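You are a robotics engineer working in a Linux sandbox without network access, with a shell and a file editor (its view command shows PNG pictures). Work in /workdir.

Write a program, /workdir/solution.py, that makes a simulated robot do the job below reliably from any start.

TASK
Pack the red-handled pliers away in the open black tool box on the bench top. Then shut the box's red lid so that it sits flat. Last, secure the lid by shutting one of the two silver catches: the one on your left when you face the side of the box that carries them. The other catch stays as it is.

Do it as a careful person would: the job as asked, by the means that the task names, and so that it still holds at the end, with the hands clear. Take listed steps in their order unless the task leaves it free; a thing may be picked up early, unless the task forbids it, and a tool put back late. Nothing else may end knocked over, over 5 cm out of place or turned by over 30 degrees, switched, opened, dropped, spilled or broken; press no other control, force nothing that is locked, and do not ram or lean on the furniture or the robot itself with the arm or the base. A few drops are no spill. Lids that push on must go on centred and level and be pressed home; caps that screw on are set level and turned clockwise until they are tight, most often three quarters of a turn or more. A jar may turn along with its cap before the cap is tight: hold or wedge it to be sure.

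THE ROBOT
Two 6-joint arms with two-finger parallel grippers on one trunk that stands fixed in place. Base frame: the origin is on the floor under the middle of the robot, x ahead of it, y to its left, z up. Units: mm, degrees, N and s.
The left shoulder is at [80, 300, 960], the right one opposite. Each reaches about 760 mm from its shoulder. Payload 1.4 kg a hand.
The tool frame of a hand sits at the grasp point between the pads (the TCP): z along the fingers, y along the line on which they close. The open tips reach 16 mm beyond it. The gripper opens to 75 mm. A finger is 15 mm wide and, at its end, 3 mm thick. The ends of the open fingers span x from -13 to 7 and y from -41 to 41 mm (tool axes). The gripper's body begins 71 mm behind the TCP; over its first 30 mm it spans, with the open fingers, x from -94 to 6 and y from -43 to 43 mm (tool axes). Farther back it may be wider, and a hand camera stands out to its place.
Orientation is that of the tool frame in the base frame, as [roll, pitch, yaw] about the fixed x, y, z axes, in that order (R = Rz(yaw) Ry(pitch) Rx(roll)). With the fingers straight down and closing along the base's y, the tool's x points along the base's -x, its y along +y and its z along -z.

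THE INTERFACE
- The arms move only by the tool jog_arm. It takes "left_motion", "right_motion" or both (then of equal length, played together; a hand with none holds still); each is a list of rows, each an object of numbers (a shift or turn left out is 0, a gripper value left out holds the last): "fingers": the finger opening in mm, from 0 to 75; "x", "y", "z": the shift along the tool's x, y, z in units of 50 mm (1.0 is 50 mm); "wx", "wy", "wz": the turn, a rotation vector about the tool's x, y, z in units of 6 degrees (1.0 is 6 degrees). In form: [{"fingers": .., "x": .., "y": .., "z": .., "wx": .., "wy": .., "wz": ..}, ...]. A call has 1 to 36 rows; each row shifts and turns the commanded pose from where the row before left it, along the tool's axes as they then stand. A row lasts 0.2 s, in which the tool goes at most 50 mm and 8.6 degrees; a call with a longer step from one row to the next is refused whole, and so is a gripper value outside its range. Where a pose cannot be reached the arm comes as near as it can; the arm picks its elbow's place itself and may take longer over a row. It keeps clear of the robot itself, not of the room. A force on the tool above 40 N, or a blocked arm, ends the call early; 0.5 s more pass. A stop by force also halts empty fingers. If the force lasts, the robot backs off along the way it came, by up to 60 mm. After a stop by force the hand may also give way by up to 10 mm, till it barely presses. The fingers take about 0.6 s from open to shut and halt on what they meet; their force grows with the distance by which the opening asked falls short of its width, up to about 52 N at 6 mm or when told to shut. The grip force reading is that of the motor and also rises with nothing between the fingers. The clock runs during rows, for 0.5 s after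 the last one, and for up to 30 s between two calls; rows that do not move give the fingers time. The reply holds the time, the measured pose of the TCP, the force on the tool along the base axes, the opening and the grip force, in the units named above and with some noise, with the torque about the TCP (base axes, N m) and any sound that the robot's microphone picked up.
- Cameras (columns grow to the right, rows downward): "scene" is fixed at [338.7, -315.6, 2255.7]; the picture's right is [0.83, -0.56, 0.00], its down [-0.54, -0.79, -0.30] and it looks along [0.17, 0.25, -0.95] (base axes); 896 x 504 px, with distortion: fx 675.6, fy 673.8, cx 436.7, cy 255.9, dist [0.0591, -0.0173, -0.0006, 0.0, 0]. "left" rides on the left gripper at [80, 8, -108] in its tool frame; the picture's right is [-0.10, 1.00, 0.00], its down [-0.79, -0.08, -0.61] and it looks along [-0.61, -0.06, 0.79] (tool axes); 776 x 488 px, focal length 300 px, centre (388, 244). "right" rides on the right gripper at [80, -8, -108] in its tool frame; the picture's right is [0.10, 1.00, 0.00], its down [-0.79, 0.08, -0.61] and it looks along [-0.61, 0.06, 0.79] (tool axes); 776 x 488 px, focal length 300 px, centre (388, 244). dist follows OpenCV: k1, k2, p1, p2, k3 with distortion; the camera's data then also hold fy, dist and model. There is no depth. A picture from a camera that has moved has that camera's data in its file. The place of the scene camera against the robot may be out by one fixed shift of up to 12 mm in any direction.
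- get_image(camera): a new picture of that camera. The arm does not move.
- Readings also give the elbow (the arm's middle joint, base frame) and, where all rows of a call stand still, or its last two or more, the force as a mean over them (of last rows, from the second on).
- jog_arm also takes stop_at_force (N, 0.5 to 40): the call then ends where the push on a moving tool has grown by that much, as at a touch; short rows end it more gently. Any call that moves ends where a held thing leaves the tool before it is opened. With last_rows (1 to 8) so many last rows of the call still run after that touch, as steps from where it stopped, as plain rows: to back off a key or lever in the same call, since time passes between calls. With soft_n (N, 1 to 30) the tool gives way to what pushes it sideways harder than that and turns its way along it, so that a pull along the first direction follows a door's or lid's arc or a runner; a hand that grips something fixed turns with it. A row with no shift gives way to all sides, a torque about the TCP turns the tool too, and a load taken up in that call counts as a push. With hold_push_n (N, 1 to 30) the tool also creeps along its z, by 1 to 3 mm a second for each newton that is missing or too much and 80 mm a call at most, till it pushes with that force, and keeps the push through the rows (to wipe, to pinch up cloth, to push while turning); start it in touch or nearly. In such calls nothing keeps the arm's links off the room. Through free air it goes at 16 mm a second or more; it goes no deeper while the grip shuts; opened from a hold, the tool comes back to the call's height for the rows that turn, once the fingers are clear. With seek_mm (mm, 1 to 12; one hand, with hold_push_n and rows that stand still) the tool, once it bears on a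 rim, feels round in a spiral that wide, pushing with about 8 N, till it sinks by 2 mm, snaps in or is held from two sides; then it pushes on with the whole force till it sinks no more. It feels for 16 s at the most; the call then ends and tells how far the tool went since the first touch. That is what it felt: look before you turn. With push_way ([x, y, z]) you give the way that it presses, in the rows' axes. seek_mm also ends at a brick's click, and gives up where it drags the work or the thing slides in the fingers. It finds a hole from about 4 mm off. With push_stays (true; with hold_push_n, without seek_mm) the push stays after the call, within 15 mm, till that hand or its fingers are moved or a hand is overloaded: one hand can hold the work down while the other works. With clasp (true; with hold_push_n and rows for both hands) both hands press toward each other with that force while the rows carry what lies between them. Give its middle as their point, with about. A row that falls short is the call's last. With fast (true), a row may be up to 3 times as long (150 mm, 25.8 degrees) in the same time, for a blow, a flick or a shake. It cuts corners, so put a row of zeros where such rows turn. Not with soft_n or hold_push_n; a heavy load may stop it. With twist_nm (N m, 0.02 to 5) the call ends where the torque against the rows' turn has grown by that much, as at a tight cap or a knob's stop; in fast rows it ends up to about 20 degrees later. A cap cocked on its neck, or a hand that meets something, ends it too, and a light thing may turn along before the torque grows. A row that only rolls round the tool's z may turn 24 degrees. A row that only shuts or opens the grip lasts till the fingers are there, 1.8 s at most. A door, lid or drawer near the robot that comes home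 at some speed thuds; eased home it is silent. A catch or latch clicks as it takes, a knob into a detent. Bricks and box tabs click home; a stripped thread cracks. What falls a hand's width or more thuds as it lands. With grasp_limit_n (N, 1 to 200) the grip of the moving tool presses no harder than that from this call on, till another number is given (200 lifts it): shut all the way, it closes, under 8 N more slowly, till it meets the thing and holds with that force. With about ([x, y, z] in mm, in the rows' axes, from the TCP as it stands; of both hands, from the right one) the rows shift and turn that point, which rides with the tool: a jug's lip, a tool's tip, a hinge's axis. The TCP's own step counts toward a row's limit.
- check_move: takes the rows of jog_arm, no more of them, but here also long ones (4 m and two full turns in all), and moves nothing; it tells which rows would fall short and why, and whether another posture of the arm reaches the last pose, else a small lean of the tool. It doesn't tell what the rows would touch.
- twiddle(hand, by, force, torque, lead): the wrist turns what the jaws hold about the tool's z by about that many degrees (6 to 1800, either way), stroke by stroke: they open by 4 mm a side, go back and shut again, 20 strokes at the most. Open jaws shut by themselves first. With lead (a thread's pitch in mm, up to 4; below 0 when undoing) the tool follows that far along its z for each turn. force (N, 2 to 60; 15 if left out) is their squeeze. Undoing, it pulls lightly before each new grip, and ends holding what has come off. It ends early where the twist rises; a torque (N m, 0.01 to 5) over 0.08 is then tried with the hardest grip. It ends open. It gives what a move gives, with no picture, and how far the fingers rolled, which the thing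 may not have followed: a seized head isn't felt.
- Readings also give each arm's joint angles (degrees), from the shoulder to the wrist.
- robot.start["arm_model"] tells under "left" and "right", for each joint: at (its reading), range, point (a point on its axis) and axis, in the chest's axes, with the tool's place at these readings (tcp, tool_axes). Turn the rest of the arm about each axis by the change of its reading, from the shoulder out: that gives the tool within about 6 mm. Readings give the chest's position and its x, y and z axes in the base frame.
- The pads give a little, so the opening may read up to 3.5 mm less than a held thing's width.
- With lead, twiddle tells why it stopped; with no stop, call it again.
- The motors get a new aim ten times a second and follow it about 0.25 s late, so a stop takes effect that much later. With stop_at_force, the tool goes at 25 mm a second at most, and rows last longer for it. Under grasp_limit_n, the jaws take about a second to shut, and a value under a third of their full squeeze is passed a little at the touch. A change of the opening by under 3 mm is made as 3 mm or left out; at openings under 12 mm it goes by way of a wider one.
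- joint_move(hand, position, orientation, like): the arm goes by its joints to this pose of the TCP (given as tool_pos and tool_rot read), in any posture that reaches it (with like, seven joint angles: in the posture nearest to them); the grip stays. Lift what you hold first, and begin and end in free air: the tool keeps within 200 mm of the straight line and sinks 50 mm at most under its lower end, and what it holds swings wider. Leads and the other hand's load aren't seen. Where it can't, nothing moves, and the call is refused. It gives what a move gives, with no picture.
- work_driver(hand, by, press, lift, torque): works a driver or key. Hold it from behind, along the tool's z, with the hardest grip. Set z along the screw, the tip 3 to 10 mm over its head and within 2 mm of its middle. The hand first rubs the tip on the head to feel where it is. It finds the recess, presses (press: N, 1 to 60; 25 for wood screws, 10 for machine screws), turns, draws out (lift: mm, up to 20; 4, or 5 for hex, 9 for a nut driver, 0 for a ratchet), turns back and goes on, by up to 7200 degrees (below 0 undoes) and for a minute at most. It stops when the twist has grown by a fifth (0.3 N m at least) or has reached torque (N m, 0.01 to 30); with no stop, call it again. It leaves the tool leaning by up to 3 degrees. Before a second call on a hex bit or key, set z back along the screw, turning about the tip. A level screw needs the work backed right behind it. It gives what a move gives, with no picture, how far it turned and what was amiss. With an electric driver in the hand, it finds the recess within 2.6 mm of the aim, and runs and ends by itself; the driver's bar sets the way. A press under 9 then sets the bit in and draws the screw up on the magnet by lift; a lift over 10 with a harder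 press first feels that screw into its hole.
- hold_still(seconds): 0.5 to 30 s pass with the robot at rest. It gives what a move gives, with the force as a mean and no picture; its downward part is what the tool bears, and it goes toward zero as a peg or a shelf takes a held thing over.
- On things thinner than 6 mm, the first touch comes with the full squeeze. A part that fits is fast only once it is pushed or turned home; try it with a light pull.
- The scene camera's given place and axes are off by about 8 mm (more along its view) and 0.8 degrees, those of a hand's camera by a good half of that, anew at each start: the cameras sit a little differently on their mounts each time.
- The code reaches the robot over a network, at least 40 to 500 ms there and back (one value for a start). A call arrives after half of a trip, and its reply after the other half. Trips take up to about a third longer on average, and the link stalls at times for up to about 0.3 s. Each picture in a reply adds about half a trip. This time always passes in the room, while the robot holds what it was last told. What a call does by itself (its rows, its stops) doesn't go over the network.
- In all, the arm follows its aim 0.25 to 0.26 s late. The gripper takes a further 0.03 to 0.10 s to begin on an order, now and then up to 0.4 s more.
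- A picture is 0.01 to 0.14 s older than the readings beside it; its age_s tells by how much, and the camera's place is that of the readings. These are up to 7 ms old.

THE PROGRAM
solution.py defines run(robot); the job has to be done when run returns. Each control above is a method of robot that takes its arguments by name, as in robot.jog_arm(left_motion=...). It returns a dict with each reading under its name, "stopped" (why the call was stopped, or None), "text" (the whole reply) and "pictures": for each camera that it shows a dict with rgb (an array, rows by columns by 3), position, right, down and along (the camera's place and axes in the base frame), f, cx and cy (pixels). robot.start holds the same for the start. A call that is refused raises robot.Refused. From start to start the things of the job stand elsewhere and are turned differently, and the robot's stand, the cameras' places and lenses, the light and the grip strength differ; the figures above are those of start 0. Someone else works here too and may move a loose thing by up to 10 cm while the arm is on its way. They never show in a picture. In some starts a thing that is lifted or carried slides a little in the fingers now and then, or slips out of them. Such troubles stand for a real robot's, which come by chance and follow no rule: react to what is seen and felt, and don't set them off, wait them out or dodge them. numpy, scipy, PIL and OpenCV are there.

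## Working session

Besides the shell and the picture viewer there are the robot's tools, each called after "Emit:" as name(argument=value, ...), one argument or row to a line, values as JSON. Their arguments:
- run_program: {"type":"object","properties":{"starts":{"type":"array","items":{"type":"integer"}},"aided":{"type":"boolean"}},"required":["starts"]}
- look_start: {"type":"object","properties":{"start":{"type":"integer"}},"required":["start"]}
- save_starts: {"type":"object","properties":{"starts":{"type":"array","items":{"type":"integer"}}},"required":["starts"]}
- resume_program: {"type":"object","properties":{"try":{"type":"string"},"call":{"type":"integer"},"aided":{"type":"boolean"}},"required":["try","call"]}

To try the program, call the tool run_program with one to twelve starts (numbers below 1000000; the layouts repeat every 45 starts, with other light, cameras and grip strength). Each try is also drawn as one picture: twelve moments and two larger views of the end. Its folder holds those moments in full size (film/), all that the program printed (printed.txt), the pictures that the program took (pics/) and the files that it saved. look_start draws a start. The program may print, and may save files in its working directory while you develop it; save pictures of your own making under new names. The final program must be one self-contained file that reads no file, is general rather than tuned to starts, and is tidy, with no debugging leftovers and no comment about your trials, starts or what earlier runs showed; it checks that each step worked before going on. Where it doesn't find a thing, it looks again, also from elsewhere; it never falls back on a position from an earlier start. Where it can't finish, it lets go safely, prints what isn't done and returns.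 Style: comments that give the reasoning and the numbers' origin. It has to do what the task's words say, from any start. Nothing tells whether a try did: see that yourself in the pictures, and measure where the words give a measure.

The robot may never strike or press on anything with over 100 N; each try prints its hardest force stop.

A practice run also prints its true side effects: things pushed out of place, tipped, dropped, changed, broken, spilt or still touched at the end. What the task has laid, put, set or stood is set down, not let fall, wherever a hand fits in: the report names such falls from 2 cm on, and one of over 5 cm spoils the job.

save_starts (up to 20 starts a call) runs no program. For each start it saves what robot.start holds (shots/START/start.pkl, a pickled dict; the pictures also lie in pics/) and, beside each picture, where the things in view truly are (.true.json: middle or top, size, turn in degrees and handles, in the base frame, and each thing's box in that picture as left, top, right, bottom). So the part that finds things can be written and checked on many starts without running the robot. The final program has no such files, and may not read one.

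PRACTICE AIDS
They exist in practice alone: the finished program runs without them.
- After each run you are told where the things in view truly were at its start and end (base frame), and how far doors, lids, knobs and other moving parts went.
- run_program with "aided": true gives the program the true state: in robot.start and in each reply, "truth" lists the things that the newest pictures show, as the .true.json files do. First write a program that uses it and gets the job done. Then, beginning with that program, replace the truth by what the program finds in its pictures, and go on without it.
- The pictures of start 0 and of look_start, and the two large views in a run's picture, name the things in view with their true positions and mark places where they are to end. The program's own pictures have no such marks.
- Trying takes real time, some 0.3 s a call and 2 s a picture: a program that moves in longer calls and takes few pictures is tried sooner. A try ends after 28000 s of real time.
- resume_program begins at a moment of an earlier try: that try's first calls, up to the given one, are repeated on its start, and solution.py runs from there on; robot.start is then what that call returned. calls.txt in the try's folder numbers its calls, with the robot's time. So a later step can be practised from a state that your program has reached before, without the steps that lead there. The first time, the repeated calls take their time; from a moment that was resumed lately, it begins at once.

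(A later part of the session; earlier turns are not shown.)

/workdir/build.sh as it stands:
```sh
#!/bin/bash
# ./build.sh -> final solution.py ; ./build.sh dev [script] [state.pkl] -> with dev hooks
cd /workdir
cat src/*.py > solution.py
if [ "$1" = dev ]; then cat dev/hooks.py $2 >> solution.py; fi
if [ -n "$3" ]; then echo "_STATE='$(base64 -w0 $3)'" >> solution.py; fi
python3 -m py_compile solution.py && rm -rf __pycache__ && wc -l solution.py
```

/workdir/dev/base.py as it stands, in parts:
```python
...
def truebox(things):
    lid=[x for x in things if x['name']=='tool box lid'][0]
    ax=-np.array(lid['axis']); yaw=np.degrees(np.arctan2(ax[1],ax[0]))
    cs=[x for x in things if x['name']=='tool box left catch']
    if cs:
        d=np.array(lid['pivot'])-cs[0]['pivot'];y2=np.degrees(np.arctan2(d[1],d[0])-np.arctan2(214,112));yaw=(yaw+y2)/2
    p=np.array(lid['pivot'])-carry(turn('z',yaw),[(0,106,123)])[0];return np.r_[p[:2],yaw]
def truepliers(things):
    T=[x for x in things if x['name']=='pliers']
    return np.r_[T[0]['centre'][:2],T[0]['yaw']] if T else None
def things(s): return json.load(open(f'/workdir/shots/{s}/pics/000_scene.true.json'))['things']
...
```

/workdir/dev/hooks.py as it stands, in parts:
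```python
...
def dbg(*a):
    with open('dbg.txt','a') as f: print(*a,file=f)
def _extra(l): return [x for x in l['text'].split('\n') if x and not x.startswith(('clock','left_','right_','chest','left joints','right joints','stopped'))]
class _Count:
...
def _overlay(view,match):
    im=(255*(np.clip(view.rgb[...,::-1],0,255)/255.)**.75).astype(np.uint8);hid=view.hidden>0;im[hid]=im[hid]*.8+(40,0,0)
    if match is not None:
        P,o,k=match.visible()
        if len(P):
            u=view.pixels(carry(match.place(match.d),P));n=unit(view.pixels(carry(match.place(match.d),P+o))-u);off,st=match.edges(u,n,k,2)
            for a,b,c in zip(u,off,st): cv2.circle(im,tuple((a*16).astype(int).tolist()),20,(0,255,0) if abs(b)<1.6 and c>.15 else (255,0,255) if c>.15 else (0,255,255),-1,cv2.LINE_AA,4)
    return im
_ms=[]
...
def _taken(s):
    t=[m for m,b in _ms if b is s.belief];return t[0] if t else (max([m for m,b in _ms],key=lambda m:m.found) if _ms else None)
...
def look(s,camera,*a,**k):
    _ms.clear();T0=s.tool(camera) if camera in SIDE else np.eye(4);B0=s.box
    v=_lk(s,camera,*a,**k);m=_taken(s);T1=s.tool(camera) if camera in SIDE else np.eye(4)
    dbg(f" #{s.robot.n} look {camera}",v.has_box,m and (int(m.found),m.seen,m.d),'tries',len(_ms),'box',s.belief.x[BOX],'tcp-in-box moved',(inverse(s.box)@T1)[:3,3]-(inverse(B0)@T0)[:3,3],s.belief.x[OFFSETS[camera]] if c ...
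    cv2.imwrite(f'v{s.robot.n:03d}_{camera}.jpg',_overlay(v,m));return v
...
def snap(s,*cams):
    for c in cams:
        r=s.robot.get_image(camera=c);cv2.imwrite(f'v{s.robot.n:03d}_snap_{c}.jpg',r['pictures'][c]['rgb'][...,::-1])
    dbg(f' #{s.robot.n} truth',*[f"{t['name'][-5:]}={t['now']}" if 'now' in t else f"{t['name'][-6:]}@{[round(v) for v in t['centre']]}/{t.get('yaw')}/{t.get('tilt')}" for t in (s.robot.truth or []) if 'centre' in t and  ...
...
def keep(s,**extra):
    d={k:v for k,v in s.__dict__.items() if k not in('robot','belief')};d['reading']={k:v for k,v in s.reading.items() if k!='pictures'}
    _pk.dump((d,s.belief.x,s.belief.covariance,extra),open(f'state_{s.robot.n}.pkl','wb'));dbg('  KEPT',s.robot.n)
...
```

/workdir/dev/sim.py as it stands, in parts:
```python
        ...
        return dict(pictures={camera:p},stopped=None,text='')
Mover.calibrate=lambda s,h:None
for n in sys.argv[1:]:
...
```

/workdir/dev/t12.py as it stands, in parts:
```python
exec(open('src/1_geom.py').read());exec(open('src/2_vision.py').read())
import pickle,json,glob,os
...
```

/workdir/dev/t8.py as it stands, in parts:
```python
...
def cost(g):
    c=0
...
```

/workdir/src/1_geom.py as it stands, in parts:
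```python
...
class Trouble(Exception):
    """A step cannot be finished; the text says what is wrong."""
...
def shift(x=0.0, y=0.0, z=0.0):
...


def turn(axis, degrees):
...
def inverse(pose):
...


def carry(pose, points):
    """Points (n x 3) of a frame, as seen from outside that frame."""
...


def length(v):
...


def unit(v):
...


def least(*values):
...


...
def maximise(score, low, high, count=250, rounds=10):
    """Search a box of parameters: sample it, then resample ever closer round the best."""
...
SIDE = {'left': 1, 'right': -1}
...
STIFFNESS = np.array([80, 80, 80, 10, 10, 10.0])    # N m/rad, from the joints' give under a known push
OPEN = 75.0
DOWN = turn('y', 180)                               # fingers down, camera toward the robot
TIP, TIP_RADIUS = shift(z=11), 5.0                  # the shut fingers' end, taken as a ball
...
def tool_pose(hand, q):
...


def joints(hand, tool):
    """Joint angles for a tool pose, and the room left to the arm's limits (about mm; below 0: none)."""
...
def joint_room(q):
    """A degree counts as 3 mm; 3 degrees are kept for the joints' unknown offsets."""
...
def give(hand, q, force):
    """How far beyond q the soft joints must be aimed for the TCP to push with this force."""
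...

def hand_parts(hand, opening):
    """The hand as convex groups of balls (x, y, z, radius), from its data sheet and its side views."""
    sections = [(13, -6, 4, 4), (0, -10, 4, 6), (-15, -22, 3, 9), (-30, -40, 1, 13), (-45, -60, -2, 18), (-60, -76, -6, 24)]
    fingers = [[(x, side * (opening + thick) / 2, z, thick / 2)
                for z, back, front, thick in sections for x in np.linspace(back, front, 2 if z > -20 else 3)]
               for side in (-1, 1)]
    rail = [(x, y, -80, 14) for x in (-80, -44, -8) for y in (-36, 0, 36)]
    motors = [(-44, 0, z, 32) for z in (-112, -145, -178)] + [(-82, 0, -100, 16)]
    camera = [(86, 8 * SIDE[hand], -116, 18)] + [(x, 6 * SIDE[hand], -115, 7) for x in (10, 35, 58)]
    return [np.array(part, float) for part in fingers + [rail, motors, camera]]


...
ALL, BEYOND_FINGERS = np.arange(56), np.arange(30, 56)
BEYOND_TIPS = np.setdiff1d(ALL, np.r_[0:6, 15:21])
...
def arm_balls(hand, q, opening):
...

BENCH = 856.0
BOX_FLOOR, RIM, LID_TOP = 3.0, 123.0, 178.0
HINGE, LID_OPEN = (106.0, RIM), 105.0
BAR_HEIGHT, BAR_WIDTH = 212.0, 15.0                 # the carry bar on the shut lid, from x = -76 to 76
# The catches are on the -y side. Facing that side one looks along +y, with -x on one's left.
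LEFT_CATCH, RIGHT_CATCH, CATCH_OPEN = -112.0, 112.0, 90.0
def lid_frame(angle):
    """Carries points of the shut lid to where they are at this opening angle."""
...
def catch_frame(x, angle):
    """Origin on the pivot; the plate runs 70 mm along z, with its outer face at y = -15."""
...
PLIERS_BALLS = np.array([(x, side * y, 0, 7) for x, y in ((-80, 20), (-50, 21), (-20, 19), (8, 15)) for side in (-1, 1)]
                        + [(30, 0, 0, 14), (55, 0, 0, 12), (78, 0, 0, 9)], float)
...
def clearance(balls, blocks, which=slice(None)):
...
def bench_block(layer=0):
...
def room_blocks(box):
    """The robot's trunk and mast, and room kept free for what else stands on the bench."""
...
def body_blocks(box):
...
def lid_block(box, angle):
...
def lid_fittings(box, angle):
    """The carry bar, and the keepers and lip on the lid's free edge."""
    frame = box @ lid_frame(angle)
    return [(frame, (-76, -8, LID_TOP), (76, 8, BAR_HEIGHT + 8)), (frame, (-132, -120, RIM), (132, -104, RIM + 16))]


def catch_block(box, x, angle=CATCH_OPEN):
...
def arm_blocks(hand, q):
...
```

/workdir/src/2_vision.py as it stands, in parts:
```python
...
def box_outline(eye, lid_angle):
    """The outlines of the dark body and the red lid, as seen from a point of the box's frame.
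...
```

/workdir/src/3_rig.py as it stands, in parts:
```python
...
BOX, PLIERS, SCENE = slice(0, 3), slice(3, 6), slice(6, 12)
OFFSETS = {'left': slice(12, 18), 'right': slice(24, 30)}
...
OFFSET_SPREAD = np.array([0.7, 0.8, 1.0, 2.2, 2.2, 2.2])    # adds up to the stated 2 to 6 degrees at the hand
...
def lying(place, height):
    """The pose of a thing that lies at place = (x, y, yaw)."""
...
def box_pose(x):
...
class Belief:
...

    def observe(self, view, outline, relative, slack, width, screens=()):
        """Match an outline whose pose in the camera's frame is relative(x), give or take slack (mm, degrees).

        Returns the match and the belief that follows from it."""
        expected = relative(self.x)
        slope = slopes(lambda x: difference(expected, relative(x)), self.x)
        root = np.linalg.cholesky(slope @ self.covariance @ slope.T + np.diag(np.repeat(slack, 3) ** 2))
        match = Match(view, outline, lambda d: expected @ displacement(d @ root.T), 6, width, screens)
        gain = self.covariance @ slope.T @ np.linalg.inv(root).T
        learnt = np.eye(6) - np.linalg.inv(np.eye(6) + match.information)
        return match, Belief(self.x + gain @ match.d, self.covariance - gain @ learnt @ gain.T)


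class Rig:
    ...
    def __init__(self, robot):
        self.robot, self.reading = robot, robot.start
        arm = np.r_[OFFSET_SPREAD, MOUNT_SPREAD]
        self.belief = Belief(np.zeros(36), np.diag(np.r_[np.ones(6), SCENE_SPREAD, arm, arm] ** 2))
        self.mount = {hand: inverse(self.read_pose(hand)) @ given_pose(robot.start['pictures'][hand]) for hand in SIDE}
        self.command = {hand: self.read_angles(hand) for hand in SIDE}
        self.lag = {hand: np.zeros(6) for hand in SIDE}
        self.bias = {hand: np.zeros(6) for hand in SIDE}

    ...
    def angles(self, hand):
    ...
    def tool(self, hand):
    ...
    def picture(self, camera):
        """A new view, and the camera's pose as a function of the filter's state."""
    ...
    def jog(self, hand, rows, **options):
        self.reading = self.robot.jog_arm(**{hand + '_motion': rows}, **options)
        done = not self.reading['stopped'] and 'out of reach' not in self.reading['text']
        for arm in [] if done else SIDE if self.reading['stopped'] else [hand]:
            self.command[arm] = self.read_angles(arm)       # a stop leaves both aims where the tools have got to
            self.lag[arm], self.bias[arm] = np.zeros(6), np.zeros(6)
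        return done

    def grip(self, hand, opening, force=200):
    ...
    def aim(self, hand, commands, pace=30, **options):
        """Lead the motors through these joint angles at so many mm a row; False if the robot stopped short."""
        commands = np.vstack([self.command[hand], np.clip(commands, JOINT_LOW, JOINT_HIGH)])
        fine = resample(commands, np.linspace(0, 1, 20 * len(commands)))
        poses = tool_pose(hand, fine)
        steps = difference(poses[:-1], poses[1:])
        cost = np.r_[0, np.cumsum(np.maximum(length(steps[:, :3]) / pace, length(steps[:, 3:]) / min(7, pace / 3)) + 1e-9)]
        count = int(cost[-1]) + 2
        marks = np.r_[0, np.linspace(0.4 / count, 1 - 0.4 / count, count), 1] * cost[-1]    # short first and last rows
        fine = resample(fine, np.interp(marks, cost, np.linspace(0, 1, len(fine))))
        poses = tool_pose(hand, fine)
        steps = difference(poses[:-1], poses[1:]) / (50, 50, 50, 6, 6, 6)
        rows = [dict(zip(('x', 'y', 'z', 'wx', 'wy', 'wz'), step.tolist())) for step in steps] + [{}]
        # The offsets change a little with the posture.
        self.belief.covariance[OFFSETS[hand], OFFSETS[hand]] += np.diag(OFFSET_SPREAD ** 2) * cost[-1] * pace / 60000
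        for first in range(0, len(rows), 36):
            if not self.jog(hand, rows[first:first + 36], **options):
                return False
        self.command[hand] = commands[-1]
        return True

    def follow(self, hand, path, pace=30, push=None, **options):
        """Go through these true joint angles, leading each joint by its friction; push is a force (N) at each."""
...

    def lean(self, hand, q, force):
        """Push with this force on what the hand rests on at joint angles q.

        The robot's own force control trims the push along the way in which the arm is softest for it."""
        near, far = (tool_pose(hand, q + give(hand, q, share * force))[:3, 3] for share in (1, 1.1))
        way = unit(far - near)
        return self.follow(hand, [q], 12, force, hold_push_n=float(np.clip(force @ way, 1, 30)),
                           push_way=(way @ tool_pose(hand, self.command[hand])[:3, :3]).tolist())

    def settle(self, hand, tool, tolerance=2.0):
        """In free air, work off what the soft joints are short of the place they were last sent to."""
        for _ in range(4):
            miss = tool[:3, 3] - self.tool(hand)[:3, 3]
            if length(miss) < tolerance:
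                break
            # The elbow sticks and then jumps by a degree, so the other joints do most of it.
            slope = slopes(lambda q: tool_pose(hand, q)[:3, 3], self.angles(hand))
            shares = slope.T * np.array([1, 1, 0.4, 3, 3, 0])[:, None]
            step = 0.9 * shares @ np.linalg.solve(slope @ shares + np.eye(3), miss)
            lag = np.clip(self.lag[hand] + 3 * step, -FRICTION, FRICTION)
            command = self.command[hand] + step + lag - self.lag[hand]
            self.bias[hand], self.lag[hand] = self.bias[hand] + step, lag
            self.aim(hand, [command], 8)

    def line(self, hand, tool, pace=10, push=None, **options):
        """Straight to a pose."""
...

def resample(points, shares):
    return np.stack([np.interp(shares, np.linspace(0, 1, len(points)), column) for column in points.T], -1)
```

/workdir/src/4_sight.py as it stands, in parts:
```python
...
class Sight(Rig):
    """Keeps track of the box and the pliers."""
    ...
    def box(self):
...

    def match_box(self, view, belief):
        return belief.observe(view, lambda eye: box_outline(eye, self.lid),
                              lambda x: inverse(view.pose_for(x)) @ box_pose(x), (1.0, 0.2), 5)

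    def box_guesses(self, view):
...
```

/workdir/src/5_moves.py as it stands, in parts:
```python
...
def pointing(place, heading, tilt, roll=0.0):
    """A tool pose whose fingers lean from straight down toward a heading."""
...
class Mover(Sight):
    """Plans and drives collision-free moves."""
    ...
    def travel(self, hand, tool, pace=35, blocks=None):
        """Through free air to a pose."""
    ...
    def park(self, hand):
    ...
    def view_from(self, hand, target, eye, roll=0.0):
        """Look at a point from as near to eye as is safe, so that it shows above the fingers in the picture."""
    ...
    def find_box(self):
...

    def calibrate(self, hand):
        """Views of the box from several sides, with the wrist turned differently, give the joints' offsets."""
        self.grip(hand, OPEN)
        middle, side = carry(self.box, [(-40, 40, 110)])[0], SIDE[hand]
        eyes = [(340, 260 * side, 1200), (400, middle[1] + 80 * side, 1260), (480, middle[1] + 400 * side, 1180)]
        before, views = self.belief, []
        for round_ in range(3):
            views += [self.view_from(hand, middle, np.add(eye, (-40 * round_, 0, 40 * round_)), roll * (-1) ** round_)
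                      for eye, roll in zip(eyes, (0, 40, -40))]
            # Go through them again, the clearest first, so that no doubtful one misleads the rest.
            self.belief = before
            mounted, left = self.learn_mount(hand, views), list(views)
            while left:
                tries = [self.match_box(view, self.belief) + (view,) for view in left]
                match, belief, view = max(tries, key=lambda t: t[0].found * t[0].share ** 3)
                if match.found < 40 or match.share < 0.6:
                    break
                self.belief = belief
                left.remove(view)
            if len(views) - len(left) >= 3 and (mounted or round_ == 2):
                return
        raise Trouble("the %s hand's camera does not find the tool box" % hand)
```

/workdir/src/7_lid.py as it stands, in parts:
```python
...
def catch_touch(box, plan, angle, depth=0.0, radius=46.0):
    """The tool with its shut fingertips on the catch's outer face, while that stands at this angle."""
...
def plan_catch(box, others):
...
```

```bash
cd /workdir
cat > dev/t28.py <<'EOF'
exec(open('/workdir/dev/base.py').read())
def strain(hand,q,F): return length(tool_pose(hand,q+give(hand,q,F))[...,:3,3]-tool_pose(hand,q)[...,:3,3])
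def plan_rest2(hand, box, low, high, force, others):
    def pose(plan): return box @ pointing(plan[..., :3], *np.moveaxis(plan[..., 3:], -1, 0)) @ shift(z=-16)
    def score(plan):
        rooms = []
        for back in (45, 0):
            q, room = joints(hand, pose(plan) @ shift(z=-back))
            balls = arm_balls(hand, q, 0)
            rooms += [room - 5, clearance(balls, others, BEYOND_FINGERS), 20 + 2 * clearance(balls, others, BEYOND_TIPS)]
        rooms.append(joint_room(q+give(hand,q,force)))
        return np.minimum(least(*rooms), 25) - 0.2*strain(hand,q,force)
    plan, value = maximise(score, (*low, -120, 0, -180), (*high, 120, 65, 180), 200)
    return pose(plan), plan, value
for s in range(0,30,2):
    b=truebox(things(s));B=lying(b,BENCH)
    o=bench_block(20)+room_blocks(B)+body_blocks(B)+lid_block(B,0)
    out=[]
    for d in ((0,-10,-27),(6,-9,-27),(10,-8,-27)):
        F=B[:3,:3]@unit(np.array(d,float))*25
        T,p,v=plan_rest2('left',B,(-170,-40,178),(-100,50,178),F,o+lid_fittings(B,0));q=joints('left',T)[0]
        f=25*85/strain('left',q,F);Fb=unit(np.array(d,float))*f
        out.append((round(f),round(np.sqrt(max((0.42*(20-Fb[2]))**2-Fb[0]**2,0))-Fb[1])))
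        if d[0]==6: pp=p;qq=q
    c,w=plan_catch(B,o+catch_block(B,RIGHT_CATCH)+arm_blocks('left',qq));q=joints('right',catch_touch(B,c,0,0,60))[0]
    print(s,b,out,pp,'right',round(25*88/strain('right',q,25*B[:3,1])),c,round(w))
EOF
python3 dev/t28.py
```

```text
0 [677.4 -30.7   4. ] [(18, 22), (20, 22), (21, 20)] [-170.    49.9  178.   -53.5   36.9  -13.5] right 23 [71.7 73.2 69.4 73.4 77.2] 79
2 [691.9 -43.5   9.7] [(17, 21), (17, 20), (18, 19)] [-169.9   50.   178.   -56.1   39.4    8.5] right 21 [59.3 74.7 70.3 63.6 78.8] 74
4 [660. -19.   0.] [(20, 23), (22, 23), (23, 22)] [-170.    50.   178.   -42.3   33.2  -20.2] right 26 [70.1 74.5 59.8 80.7 76.8] 82
6 [720.1  81.6  -5.9] [(19, 22), (20, 22), (22, 21)] [-170.    42.8  178.   -45.1   40.8  -41.5] right 24 [78.4 72.4 70.6 87.  85.3] 84
8 [696.5 152.    1.4] [(22, 24), (24, 24), (26, 23)] [-170.    49.9  178.   -44.3   35.5  -33.8] right 22 [80.1 72.  73.1 85.1 87.3] 84
10 [710. 127.   0.] [(20, 23), (22, 23), (24, 22)] [-170.    50.   178.   -41.6   35.8  -33.4] right 22 [77.6 72.5 69.9 83.4 85.1] 84
12 [684.  144.    0.6] [(22, 25), (25, 25), (27, 23)] [-170.    35.3  178.   -42.    33.5  -32. ] right 23 [78.  72.5 70.6 87.  79.2] 83
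14 [723.2  64.    1.7] [(18, 22), (20, 22), (21, 21)] [-170.    50.   178.   -43.7   37.1  -19.5] right 17 [ 57.3  74.5 -62.7  79.1  83.6] 82
16 [675.2 -14.1 -26.2] [(18, 22), (20, 22), (21, 20)] [-170.   -36.3  178.   -43.    43.5  -34.4] right 34 [ 74.7  79.1 -92.3  90.   90. ] 90
18 [680.7  65.9 -30.8] [(20, 23), (22, 23), (23, 22)] [-170.   -39.2  178.   -29.6   40.5  -50.7] right 36 [ 50.   83.3 -70.7  90.   90. ] 90
20 [690.9 -35.8  18.1] [(16, 20), (17, 20), (17, 18)] [-170.    49.9  178.   -66.2   41.1    7.7] right 19 [50.2 74.1 71.1 50.1 82.1] 67
22 [707.  193.9  17.6] [(22, 25), (24, 25), (25, 23)] [-170.    49.9  178.   -49.6   32.6  -20.7] right 14 [ 56.6  74.6 -62.8  72.7  84.1] 81
24 [684.4 -37.7   4.6] [(17, 21), (19, 21), (20, 20)] [-170.    50.   178.   -55.5   38.6  -14.5] right 22 [50.  74.4 66.4 71.5 77.1] 78
26 [682.3   4.5 -16.8] [(19, 22), (20, 22), (22, 21)] [-170.    46.5  178.   -37.4   39.1  -38.9] right 25 [ 50.   80.4 -73.8  82.8  84.5] 87
28 [713.5  10.1  13.9] [(17, 21), (18, 20), (19, 19)] [-169.9   50.   178.   -55.    38.8  -29.1] right 19 [50.2 74.3 70.3 56.8 93.6] 72
```

```bash
cd /workdir && cat > dev/t29.py <<'EOF'
exec(open('/workdir/dev/base.py').read())
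S=0.5
def px(p): p=np.atleast_2d(p);return np.c_[(150-p[:,1])*S,(860-p[:,0])*S].astype(np.int32)
tiles=[]
for s in range(30):
    T=things(s);b=truebox(T);B=lying(b,BENCH);p=truepliers(T);im=np.full((210,370,3),255,np.uint8)
    cv2.polylines(im,[px(carry(B,[(-200,-104,0),(200,-104,0),(200,104,0),(-200,104,0)]))],True,(0,0,0),1)
    for x in (-112,112): cv2.polylines(im,[px(carry(B,[(x-18,-104,0),(x+18,-104,0),(x+18,-177,0),(x-18,-177,0)]))],True,(120,120,120),1)
    if p is not None:
        for c,r in zip(carry(lying(p,0),PLIERS_BALLS[:,:3]),PLIERS_BALLS[:,3]): cv2.circle(im,tuple(px(c)[0].tolist()),int(r*S+1),(0,0,255) if r==7 else (60,60,60),-1)
    for t in T:
        if 'clamp' in t['name']: cv2.circle(im,tuple(px(t['centre'])[0].tolist()),int(44*S),(255,0,0),1);edge=t['centre'][0]-150
    cv2.line(im,tuple(px((edge,200))[0].tolist()),tuple(px((edge,-700))[0].tolist()),(0,150,0),1)
    cv2.circle(im,tuple(px((60,-300))[0].tolist()),int(670*S),(200,0,200),1)
    cv2.putText(im,str(s),(3,15),0,.55,(0,0,0),2);cv2.rectangle(im,(0,0),(369,209),(0,0,0),1);tiles.append(im)
cv2.imwrite('/tmp/lay.png',np.vstack([np.hstack(tiles[i:i+5]) for i in range(0,30,5)]))
EOF
python3 dev/t29.py
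```

```text
(no output)
```

View /tmp/lay.png

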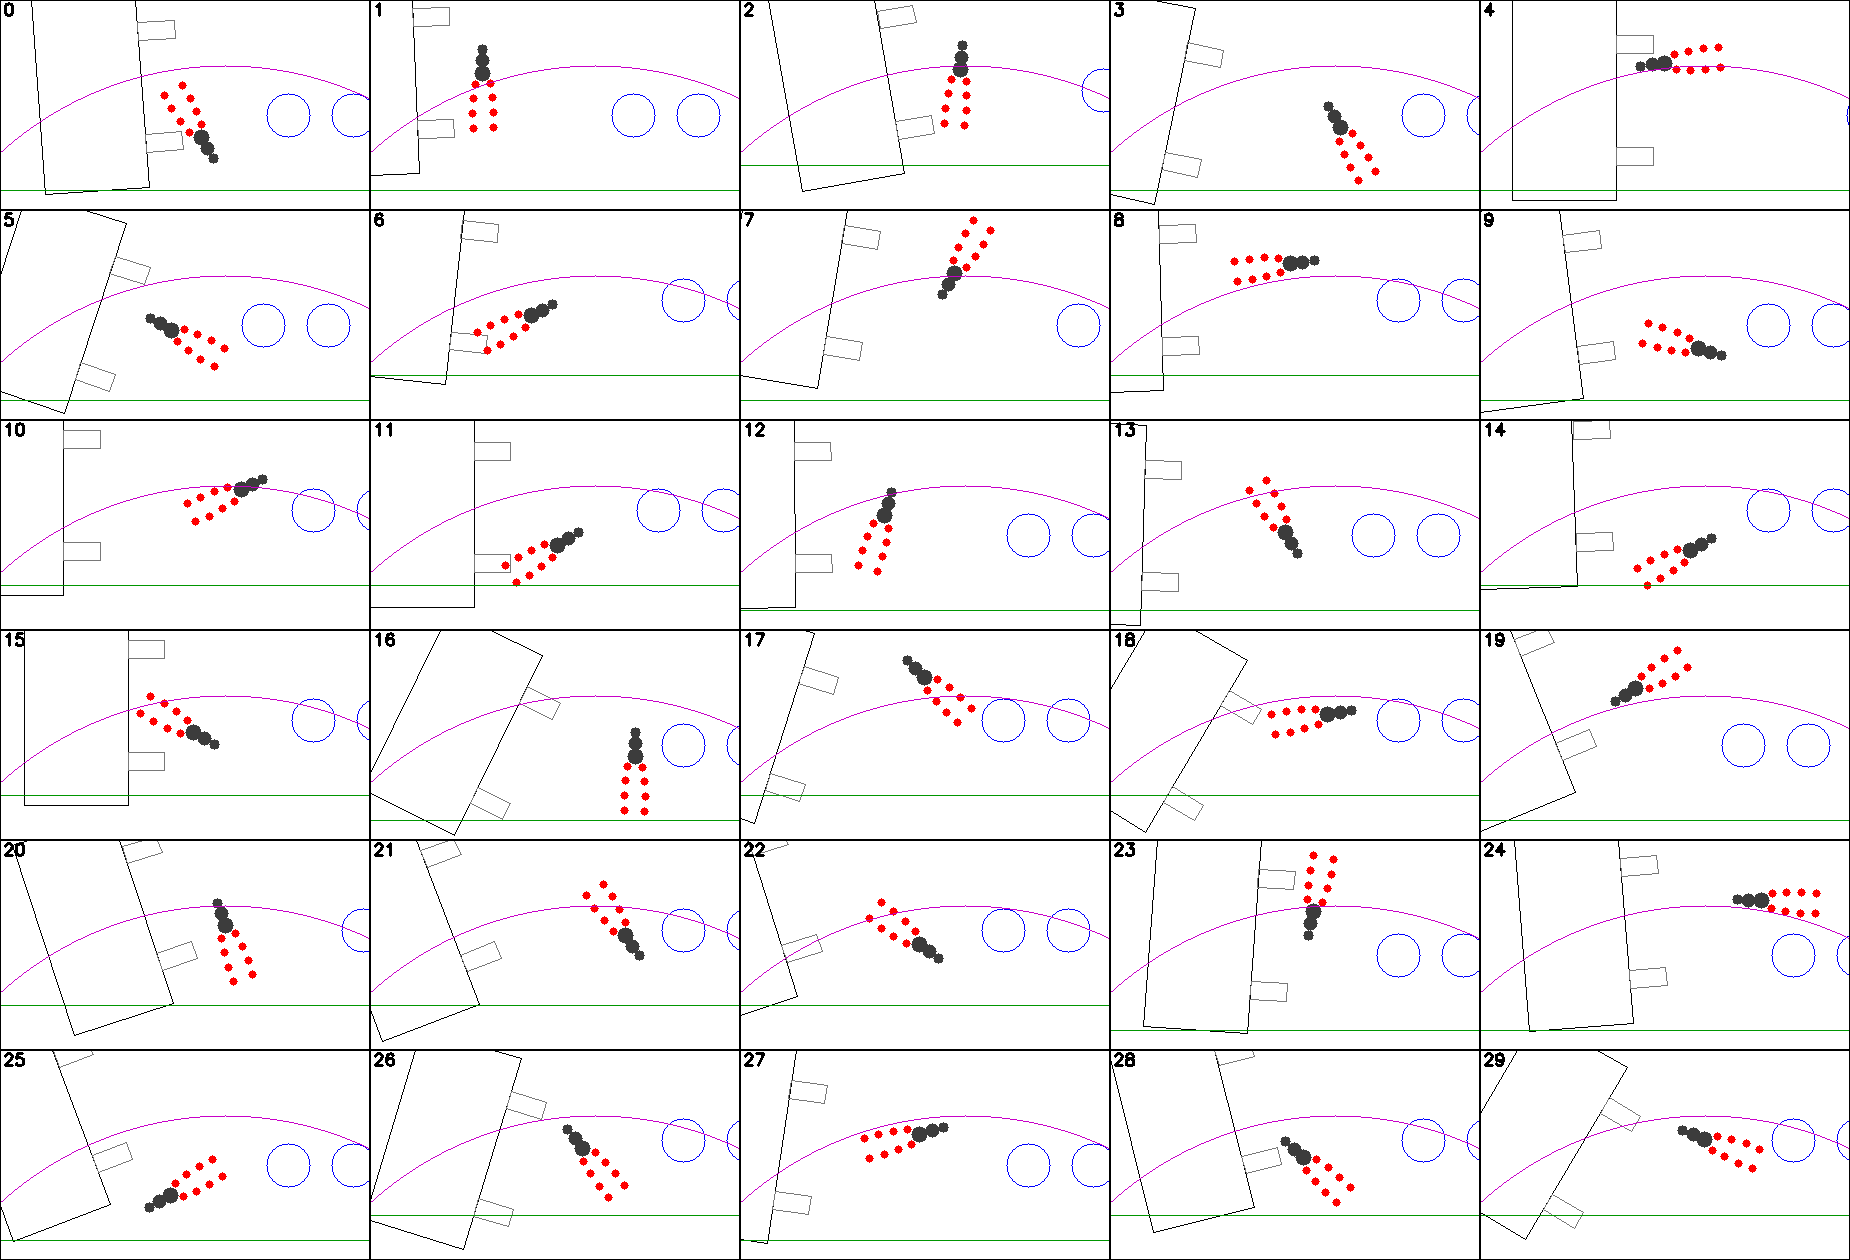

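```bash
cd /workdir && python3 - <<'EOF'
import re
p='src/3_rig.py';s=open(p).read()
a=s.index("    def lean(self");b=s.index("    def settle(self")
s=s[:a]+s[b:]
s=s.replace('''    def observe(self, view''','''    def loosen(self, part, spread):
        """A belief in which this part may have drifted by so much."""
        covariance = self.covariance.copy()
        covariance[part, part] += np.diag(np.square(spread))
        return Belief(self.x, covariance)

    def observe(self, view''')
s=s.replace('''        # The offsets change a little with the posture.
        self.belief.covariance[OFFSETS[hand], OFFSETS[hand]] += np.diag(OFFSET_SPREAD ** 2) * cost[-1] * pace / 60000
''','''        # The offsets change a little with the posture.
        self.belief = self.belief.loosen(OFFSETS[hand], OFFSET_SPREAD * np.sqrt(cost[-1] * pace / 60000))
''')
s=s.replace('''        done = not self.reading['stopped']''','''        self.clicked = self.clicked or 'click' in self.reading['text'].partition('heard:')[2]
        done = not self.reading['stopped']''')
s=s.replace('''        self.robot, self.reading = robot, robot.start
''','''        self.robot, self.reading, self.clicked = robot, robot.start, False
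''')
open(p,'w').write(s)
p='src/1_geom.py';s=open(p).read()
s=s.replace('''def hand_parts(''','''def strain(hand, q, force):
    """How far (mm) that aim then lies beyond the TCP. At 100 mm the robot takes the arm to be blocked."""
    return length(tool_pose(hand, q + give(hand, q, force))[..., :3, 3] - tool_pose(hand, q)[..., :3, 3])


def hand_parts(''')
s=s.replace("BENCH = 856.0","BENCH = 859.0").replace("BAR_HEIGHT, BAR_WIDTH = 212.0, 15.0                 # the carry bar on the shut lid, from x = -76 to 76\n","").replace("(76, 8, BAR_HEIGHT + 8)","(76, 8, 220)")
open(p,'w').write(s)
EOF
cat > src/7_lid.py <<'EOF'


# ---------------------------------------------------------------- the lid
# The box slides under about 8 N, so whenever one hand drags or pushes on it the other holds it down.

def surroundings(box):
    return bench_block(20) + room_blocks(box) + body_blocks(box)


def lid_grip(box, plan, angle):
    """The tool astride the lid's near end: one pad on its top, one under its rim, the tips 20 mm in.

    The carry bar would be out of reach when the box is turned to the right."""
    y, first, last = np.moveaxis(plan, -1, 0)
    swing = last + (first - last) * angle / LID_OPEN
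    return (box @ lid_frame(angle) @ shift(-196, y, (RIM + LID_TOP) / 2)
            @ turn('z', swing) @ turn('y', 90) @ turn('z', 90))


def plan_lid(box):
    others = bench_block(20) + room_blocks(box) + catch_block(box, LEFT_CATCH)

    def score(plan):
        rooms = []
        for angle, back in [(LID_OPEN, 55), (0, 55)] + [(angle, 0) for angle in np.linspace(LID_OPEN, 0, 6)]:
            q, room = joints('left', lid_grip(box, plan, angle) @ shift(z=-back))
            balls = arm_balls('left', q, OPEN)
            rooms += [room, clearance(balls, others), clearance(balls, lid_block(box, angle) + body_blocks(box), BEYOND_FINGERS)]
        return np.minimum(least(*rooms), 35) - 0.1 * np.abs(plan[:, 1:]).sum(1) - 0.05 * np.abs(plan[:, 0] + 40)

    return maximise(score, (-65, -40, -40), (-10, 40, 40), 150)[0]


def plan_rest(hand, box, low, high, force, others):
    """A stiff posture for pushing with this force, with the shut fingertips between two points on top of the box.

    Returns the tool's pose in the box's frame."""
    def pose(plan):
        return pointing(plan[..., :3], *np.moveaxis(plan[..., 3:], -1, 0)) @ shift(z=-16)

    def score(plan):
        rooms = []
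        for back in (45, 0):
            q, room = joints(hand, box @ pose(plan) @ shift(z=-back))
            balls = arm_balls(hand, q, 0)
            rooms += [room - 5, clearance(balls, others, BEYOND_FINGERS), 20 + 2 * clearance(balls, others, BEYOND_TIPS)]
        rooms.append(joint_room(q + give(hand, q, force)))
        return np.minimum(least(*rooms), 25) - 4 * strain(hand, q, force) / length(force)

    return pose(maximise(score, (*low, -120, 0, -180), (*high, 120, 65, 180), 200)[0])


def rest_on_box(arms, hand, pose, force):
    """Set the shut fingertips down at a pose in the box's frame, and lean on them."""
    arms.grip(hand, 0)
    arms.travel(hand, arms.box @ pose @ shift(z=-45))
    arms.look(hand)
    arms.place(hand, arms.box @ pose @ shift(z=-18))
    arms.line(hand, arms.box @ pose, 6, 4 * unit(force))
    q = arms.angles(hand)
    return arms.follow(hand, [q], 10, force * min(1, MOST_STRAIN / strain(hand, q, force)))


def lift_off(arms, hand):
    """Ease a push, then draw the fingers back along themselves."""
    arms.follow(hand, [arms.angles(hand)], 12)
    arms.line(hand, arms.tool(hand) @ shift(z=-50))


def take_lid(arms):
    for _ in range(3):
        plan = plan_lid(arms.box)
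        arms.grip('left', OPEN)
        arms.travel('left', lid_grip(arms.box, plan, LID_OPEN) @ shift(z=-55))
        arms.look('left')
        arms.place('left', lid_grip(arms.box, plan, LID_OPEN) @ shift(z=-35))
        arms.line('left', lid_grip(arms.box, plan, LID_OPEN))
        if abs(arms.grip('left', 0, 10) - (LID_TOP - RIM)) < 9:
            return plan
        arms.grip('left', OPEN)
        arms.line('left', arms.tool('left') @ shift(z=-70))
        arms.survey()
    raise Trouble('the hand got no hold on the lid')


def lower_lid(arms, plan):
    """Past 70 degrees the lid would fall, so the hand leads it down until its lower finger lies on the rim."""
    def lead(first, last, pace):
        arms.follow('left', joints('left', lid_grip(arms.box, plan, np.linspace(first, last, 19)))[0], pace)

    lead(LID_OPEN, 12, 12)
    arms.lid = 10
    # Pulling that finger out would drag the box along. The open catch is a ledge to hold it down by.
    others = (surroundings(arms.box) + lid_block(arms.box, 0) + lid_block(arms.box, 10) + lid_fittings(arms.box, 10)
              + [block for angle, back in ((10, 0), (0, 0), (0, 45))
                 for block in arm_blocks('left', joints('left', lid_grip(arms.box, plan, angle) @ shift(z=-back))[0])])
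    ledge, force = (LEFT_CATCH, -138, 79), np.array([0, 0, -8.0])
    rest_on_box(arms, 'right', plan_rest('right', arms.box, ledge, ledge, force, others), force)
    lead(12, 3, 3)
    for back in (55, 80):
        arms.grip('left', 60)
        arms.line('left', lid_grip(arms.box, plan, 3) @ shift(z=-back), 6)
        if arms.grip('left', 0, 10) < 5:
            break
    else:
        arms.grip('left', OPEN)
        raise Trouble('a finger is still under the lid')
    arms.lid = 0
    lift_off(arms, 'right')
    arms.park('right')


def see_lid(arms):
    """Find out whether the lid is shut, ajar or open, by which outline fits a close view of the box's near end."""
    arms.belief = arms.belief.loosen(BOX, (8, 8, 2))
    for eye in ((-420, 120, 330), (-380, 260, 300), (-400, 0, 400)):
        target, eye = carry(arms.box, [(-130, 0, 120), eye])
        arms.view_from('left', target, eye)
        if arms.fit_lid('left'):
            return arms.lid
    raise Trouble('the lid cannot be made out')


def shut_lid(arms):
    for _ in range(2):
        lower_lid(arms, take_lid(arms))
        if see_lid(arms) != LID_OPEN:
            break
    if arms.lid != 0:
        raise Trouble('the lid does not lie flat')


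# ---------------------------------------------------------------- the catch

def catch_touch(box, plan, angle, depth=0.0, radius=46.0):
    """The tool with its shut fingertips on the catch's outer face, while that stands at this angle."""
    heading, tilt, roll, last_heading, last_tilt = np.moveaxis(plan, -1, 0)
    share = np.clip(angle / CATCH_OPEN, 0, 1)
    place = carry(catch_frame(LEFT_CATCH, angle), [(0, depth - 15 - TIP_RADIUS, radius)])[0]
    tip = pointing(place, last_heading + share * (heading - last_heading), last_tilt + share * (tilt - last_tilt), roll)
    return box @ tip @ inverse(TIP)


def plan_catch(box, others):
    def score(plan):
        rooms = []
        for angle, depth, back in [(90, -20, 60), (90, -20, 0), (60, 0, 0), (30, 0, 0), (0, 0, 50), (0, 0, 0)]:
            q, room = joints('right', catch_touch(box, plan, angle, depth) @ shift(z=-back))
            balls = arm_balls('right', q, 0)
            rooms += [room, 10 + clearance(balls, others), 10 + 2 * clearance(balls, catch_block(box, LEFT_CATCH, angle), BEYOND_TIPS)]
        rooms.append(joint_room(q + give('right', q, 20 * box[:3, 1])))
        square_on = catch_touch(box, plan, 0)[:, :3, 2] @ box[:3, 1]
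        return np.minimum(least(*rooms), 25) + 40 * square_on - 0.3 * strain('right', q, 20 * box[:3, 1])

    return maximise(score, (50, 50, -180, 30, 50), (100, 95, 180, 100, 95), 150)[0]


def raise_catch(arms, plan):
    """From below, the right fingertips swing the catch up against its keeper. Its pivot's friction keeps it there."""
    arms.grip('right', 0)
    arms.travel('right', catch_touch(arms.box, plan, CATCH_OPEN, -20) @ shift(z=-60))
    arms.look('right')
    arms.line('right', catch_touch(arms.box, plan, CATCH_OPEN, -20))
    arms.follow('right', [joints('right', catch_touch(arms.box, plan, angle))[0] for angle in np.linspace(CATCH_OPEN, 4, 13)], 8)
    arms.catch = 0
    arms.line('right', catch_touch(arms.box, plan, 4, -14))


def press_catch(arms, plan):
    """Push on the catch's free end, harder step by step, until it clicks or the box begins to slide."""
    arms.place('right', catch_touch(arms.box, plan, 4, -14, 60), 1.5)
    arms.line('right', catch_touch(arms.box, plan, 4, -2, 60), 5)
    start, way = arms.tool('right'), arms.box[:3, 1]
    for force in range(4, 38, 2):
        advance = (arms.tool('right') - start)[:3, 3] @ way
        q = joints('right', shift(*(advance * way)) @ start)[0]
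        if arms.clicked or advance > 32 or strain('right', q, force * way) > MOST_STRAIN + 6:
            break
        if not arms.follow('right', [q], 8, force * way):
            break
    lift_off(arms, 'right')


def shut_catch(arms):
    for _ in range(3):
        shut_box = surroundings(arms.box) + lid_block(arms.box, 0)
        # Pressed down, the box grips the bench better; the slant takes over part of the catch's push.
        force = arms.box[:3, :3] @ (3, -9, -25)
        rest = plan_rest('left', arms.box, (-165, -40, LID_TOP), (-110, 40, LID_TOP), force, shut_box + lid_fittings(arms.box, 0))
        rest_on_box(arms, 'left', rest, force)
        plan = plan_catch(arms.box, shut_box + catch_block(arms.box, RIGHT_CATCH) + arm_blocks('left', arms.angles('left')))
        raise_catch(arms, plan)
        press_catch(arms, plan)
        lift_off(arms, 'left')
        if arms.clicked:
            return
        arms.park('right')
        see_lid(arms)
    raise Trouble('the catch did not click home')
EOF
python3 - <<'EOF'
p='/workdir/src/1_geom.py';s=open(p).read()
s=s.replace("OPEN = 75.0\n","MOST_STRAIN = 86.0                                  # mm that an aim may lie beyond the TCP; at 100 the robot stops\nOPEN = 75.0\n")
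s=s.replace('''    """How far (mm) that aim then lies beyond the TCP. At 100 mm the robot takes the arm to be blocked."""''','''    """How far (mm) that aim then lies beyond the TCP."""''')
open(p,'w').write(s)
p='/workdir/src/3_rig.py';s=open(p).read()
s=s.replace('''

def resample(''','''
    def place(self, hand, tool, tolerance=2.0):
        """Straight to a pose in free air, and exactly."""
        self.line(hand, tool)
        self.settle(hand, tool, tolerance)


def resample(''')
open(p,'w').write(s)
p='/workdir/src/4_sight.py';s=open(p).read()
s=s.replace('''    def match_box(self, view, belief):
        return belief.observe(view, lambda eye: box_outline(eye, self.lid),
                              lambda x: inverse(view.pose_for(x)) @ box_pose(x), (1.0, 0.2), 5)
''','''    def match_box(self, view, belief, lid=None):
        return belief.observe(view, lambda eye: box_outline(eye, self.lid if lid is None else lid),
                              lambda x: inverse(view.pose_for(x)) @ box_pose(x), (1.0, 0.2), 5)

    def fit_lid(self, camera):
        """Take a picture, and settle which of these angles the lid stands at: shut, ajar or open."""
        view = self.picture(camera)
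        tries = [self.match_box(view, self.belief, lid) + (lid,) for lid in (0, 6, 12, LID_OPEN)]
        match, belief, lid = max(tries, key=lambda t: t[0].found * t[0].share)
        if match.found < 40 or match.share < 0.55:
            return False
        self.belief, self.lid = belief, lid
        return True
''')
open(p,'w').write(s)
p='/workdir/src/5_moves.py';s=open(p).read()
s=s.replace('''    def calibrate(self, hand):''','''    def survey(self):
        """Look the scene over afresh, with both arms out of the picture."""
        for hand in SIDE:
            self.park(hand)
        self.belief = self.belief.loosen(BOX, (8, 8, 2))
        return self.look('scene')

    def calibrate(self, hand):''')
open(p,'w').write(s)
p='/workdir/dev/hooks.py';s=open(p).read()
s=s.replace("('clock','left_'","('stops so far','clock','left_'")
s+='''
_fl=Sight.fit_lid
def fit_lid(s,camera):
    _ms.clear();ok=_fl(s,camera);dbg(f' #{s.robot.n} fit_lid',ok,s.lid,[(int(m.found),m.seen) for m,b in _ms],s.belief.x[BOX]);m=_taken(s);cv2.imwrite(f'v{s.robot.n:03d}_lid.jpg',_overlay(m.view,m));return ok
Sight.fit_lid=fit_lid
def _wrap(name):
    f=globals()[name]
    def g(arms,*a,**k):
        dbg('==',name,f'#{arms.robot.n}');r=f(arms,*a,**k)
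        if arms.robot.truth: snap(arms,'scene')
        return r
    globals()[name]=g
for _n in ('take_lid','lower_lid','raise_catch','press_catch','shut_catch','rest_on_box','nudge','pick_up','hand_over','lay_in_box'):
    if _n in globals(): _wrap(_n)
'''
open(p,'w').write(s)
EOF
cat > dev/x10.py <<'EOF'
def run(robot):
    m=Mover(robot);m.find_box()
    for h in ('right','left'):
        m.calibrate(h)
        if h=='right': m.park(h)
    try:
        shut_lid(m);keep(m);shut_catch(m)
        for h in SIDE: m.park(h)
    except Trouble as e: dbg('TROUBLE',e);print(e)
EOF
./build.sh dev dev/x10.py; sed -i 's/^Mover.calibrate=lambda s,h:None/Mover.calibrate=lambda s,h:None\ndef _g(s,h,o,f=200):\n    s.jog(h,[{"fingers":float(o)}]);return 55 if (f==10 and s.lid>50) else o\nMover.grip=_g\nMover.fit_lid=lambda s,c:True/' dev/sim.py; python3 dev/sim.py 12 20; tail -50 /tmp/dry/dbg.txt | cut -c1-150 | tail -22
```

```text
1223 solution.py
the catch did not click home
12 dry ok 7.2
the catch did not click home
20 dry ok 14.1
== raise_catch #117
   #119 t=161 r to [ 596.  -299.   930.1] err [ 1.2 -1.5 -1. ] dq [-0.1  0.4 -0.4 -0.4 -0.3  0.3] F [1.2, -0.2, 0.1] w 0.0 
 #120 look right False (0, 85, array([0., 0., 0., 0., 0., 0.])) tries 1 box [683.6 -55.9  17.3] tcp-in-box moved [0. 0. 0.] [0. 0. 0. 0. 0. 0.]
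   #121 t=163 r to [ 618.2 -245.9  913.1] err [0.4 1.2 1.6] dq [ 0.2 -0.4  0.4 -0.4  0.3  0.3] F [1.2, -0.2, 0.1] w 0.0 
   #122 t=166 r to [ 611.7 -224.2  997.4] err [0.1 1.3 1.6] dq [ 0.2 -0.4  0.4 -0.4  0.3  0.3] F [1.2, -0.2, 0.1] w 0.0 
   #123 t=167 r to [ 615.8 -237.6  996.4] err [-0.3 -1.3 -1.6] dq [-0.1  0.4 -0.4  0.4 -0.3 -0.3] F [1.2, -0.2, 0.1] w 0.0 
 #124 truth pliers@[660, -310, 868]/19.0/1 x lid=105.0 catch=90.0 ol box@[691, -36, 921]/18.0/0
== press_catch #124
   #125 t=168 r to [ 616.1 -238.5 1010.4] err [ 0.3  0.  -3. ] dq [ 0.   0.4 -0.4  0.4  0.3 -0.2] F [1.2, -0.2, 0.1] w 0.0 
   #129 settle 4x err [ -0.4   2.4 -10.8]
   #130 t=174 r to [ 612.6 -227.1 1011.2] err [ 0.2  2.3 -3.5] dq [ 0.3  0.   0.5 -0.2  0.5  0.3] F [1.2, -0.2, 0.1] w 0.0 
   #131 t=175 r to [ 612.8 -224.7 1007.7] err [-7.  19.1 -0. ] dq [ 1.9 -0.   0.6  0.9 -1.1  0.5] F [1.2, -0.2, 0.1] w 0.0 ('push', [-1.0, 4.0, 0.0])
   #132 t=176 r to [ 606.8 -205.3 1007.7] err [-12.1  26.9   1.3] dq [ 2.6 -0.1  0.7  1.3 -2.   0.6] F [1.2, -0.2, 0.1] w 0.0 ('push', [-2.0, 6.0, 0.0
   #133 t=177 r to [ 594.7 -178.4 1009. ] err [-0.2  2.3 -3.5] dq [ 0.3  0.   0.5 -0.2  0.5  0.3] F [1.2, -0.2, 0.1] w 0.0 
   #134 t=179 r to [ 580.6 -222.3 1018.6] err [-0.  -0.2 -6.1] dq [-0.   0.9 -0.3  0.6 -0.1 -0.3] F [1.2, -0.2, 0.1] w 0.0 
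 #135 truth pliers@[660, -310, 868]/19.0/1 x lid=105.0 catch=90.0 ol box@[691, -36, 921]/18.0/0
   #136 t=180 l to [490.8 -48.9 927.5] err [ 0.5 -3.2 -6.1] dq [ 0.3  0.9 -0.3 -0.5  0.3  0.3] F [-0.2, -0.2, -0.2] w 0.0 
   #137 t=181 l to [481.2 -28.7 964.3] err [-0.8 -0.3  0.9] dq [ 0.   0.  -0.3  0.3 -0.3 -0.3] F [-0.2, -0.2, -0.2] w 0.0 
   #138 t=185 r to [ 270. -340. 1010.] err [-3.8 -0.9 -0.2] dq [-0.1 -0.4  0.4  0.4  0.3 -0.3] F [1.2, -0.2, 0.1] w 0.0 
   #139 t=189 l to [ 350.4  -95.1 1088.9] err [-0.8 -1.  -1.9] dq [ 0.1  0.2  0.4 -0.4  0.3 -0.3] F [-0.2, -0.2, -0.2] w 0.0 
 #140 look left False (0, 128, array([0., 0., 0., 0., 0., 0.])) tries 1 box [683.6 -55.9  17.3] tcp-in-box moved [0. 0. 0.] [0. 0. 0. 0. 0. 0.]
TROUBLE the catch did not click home
```

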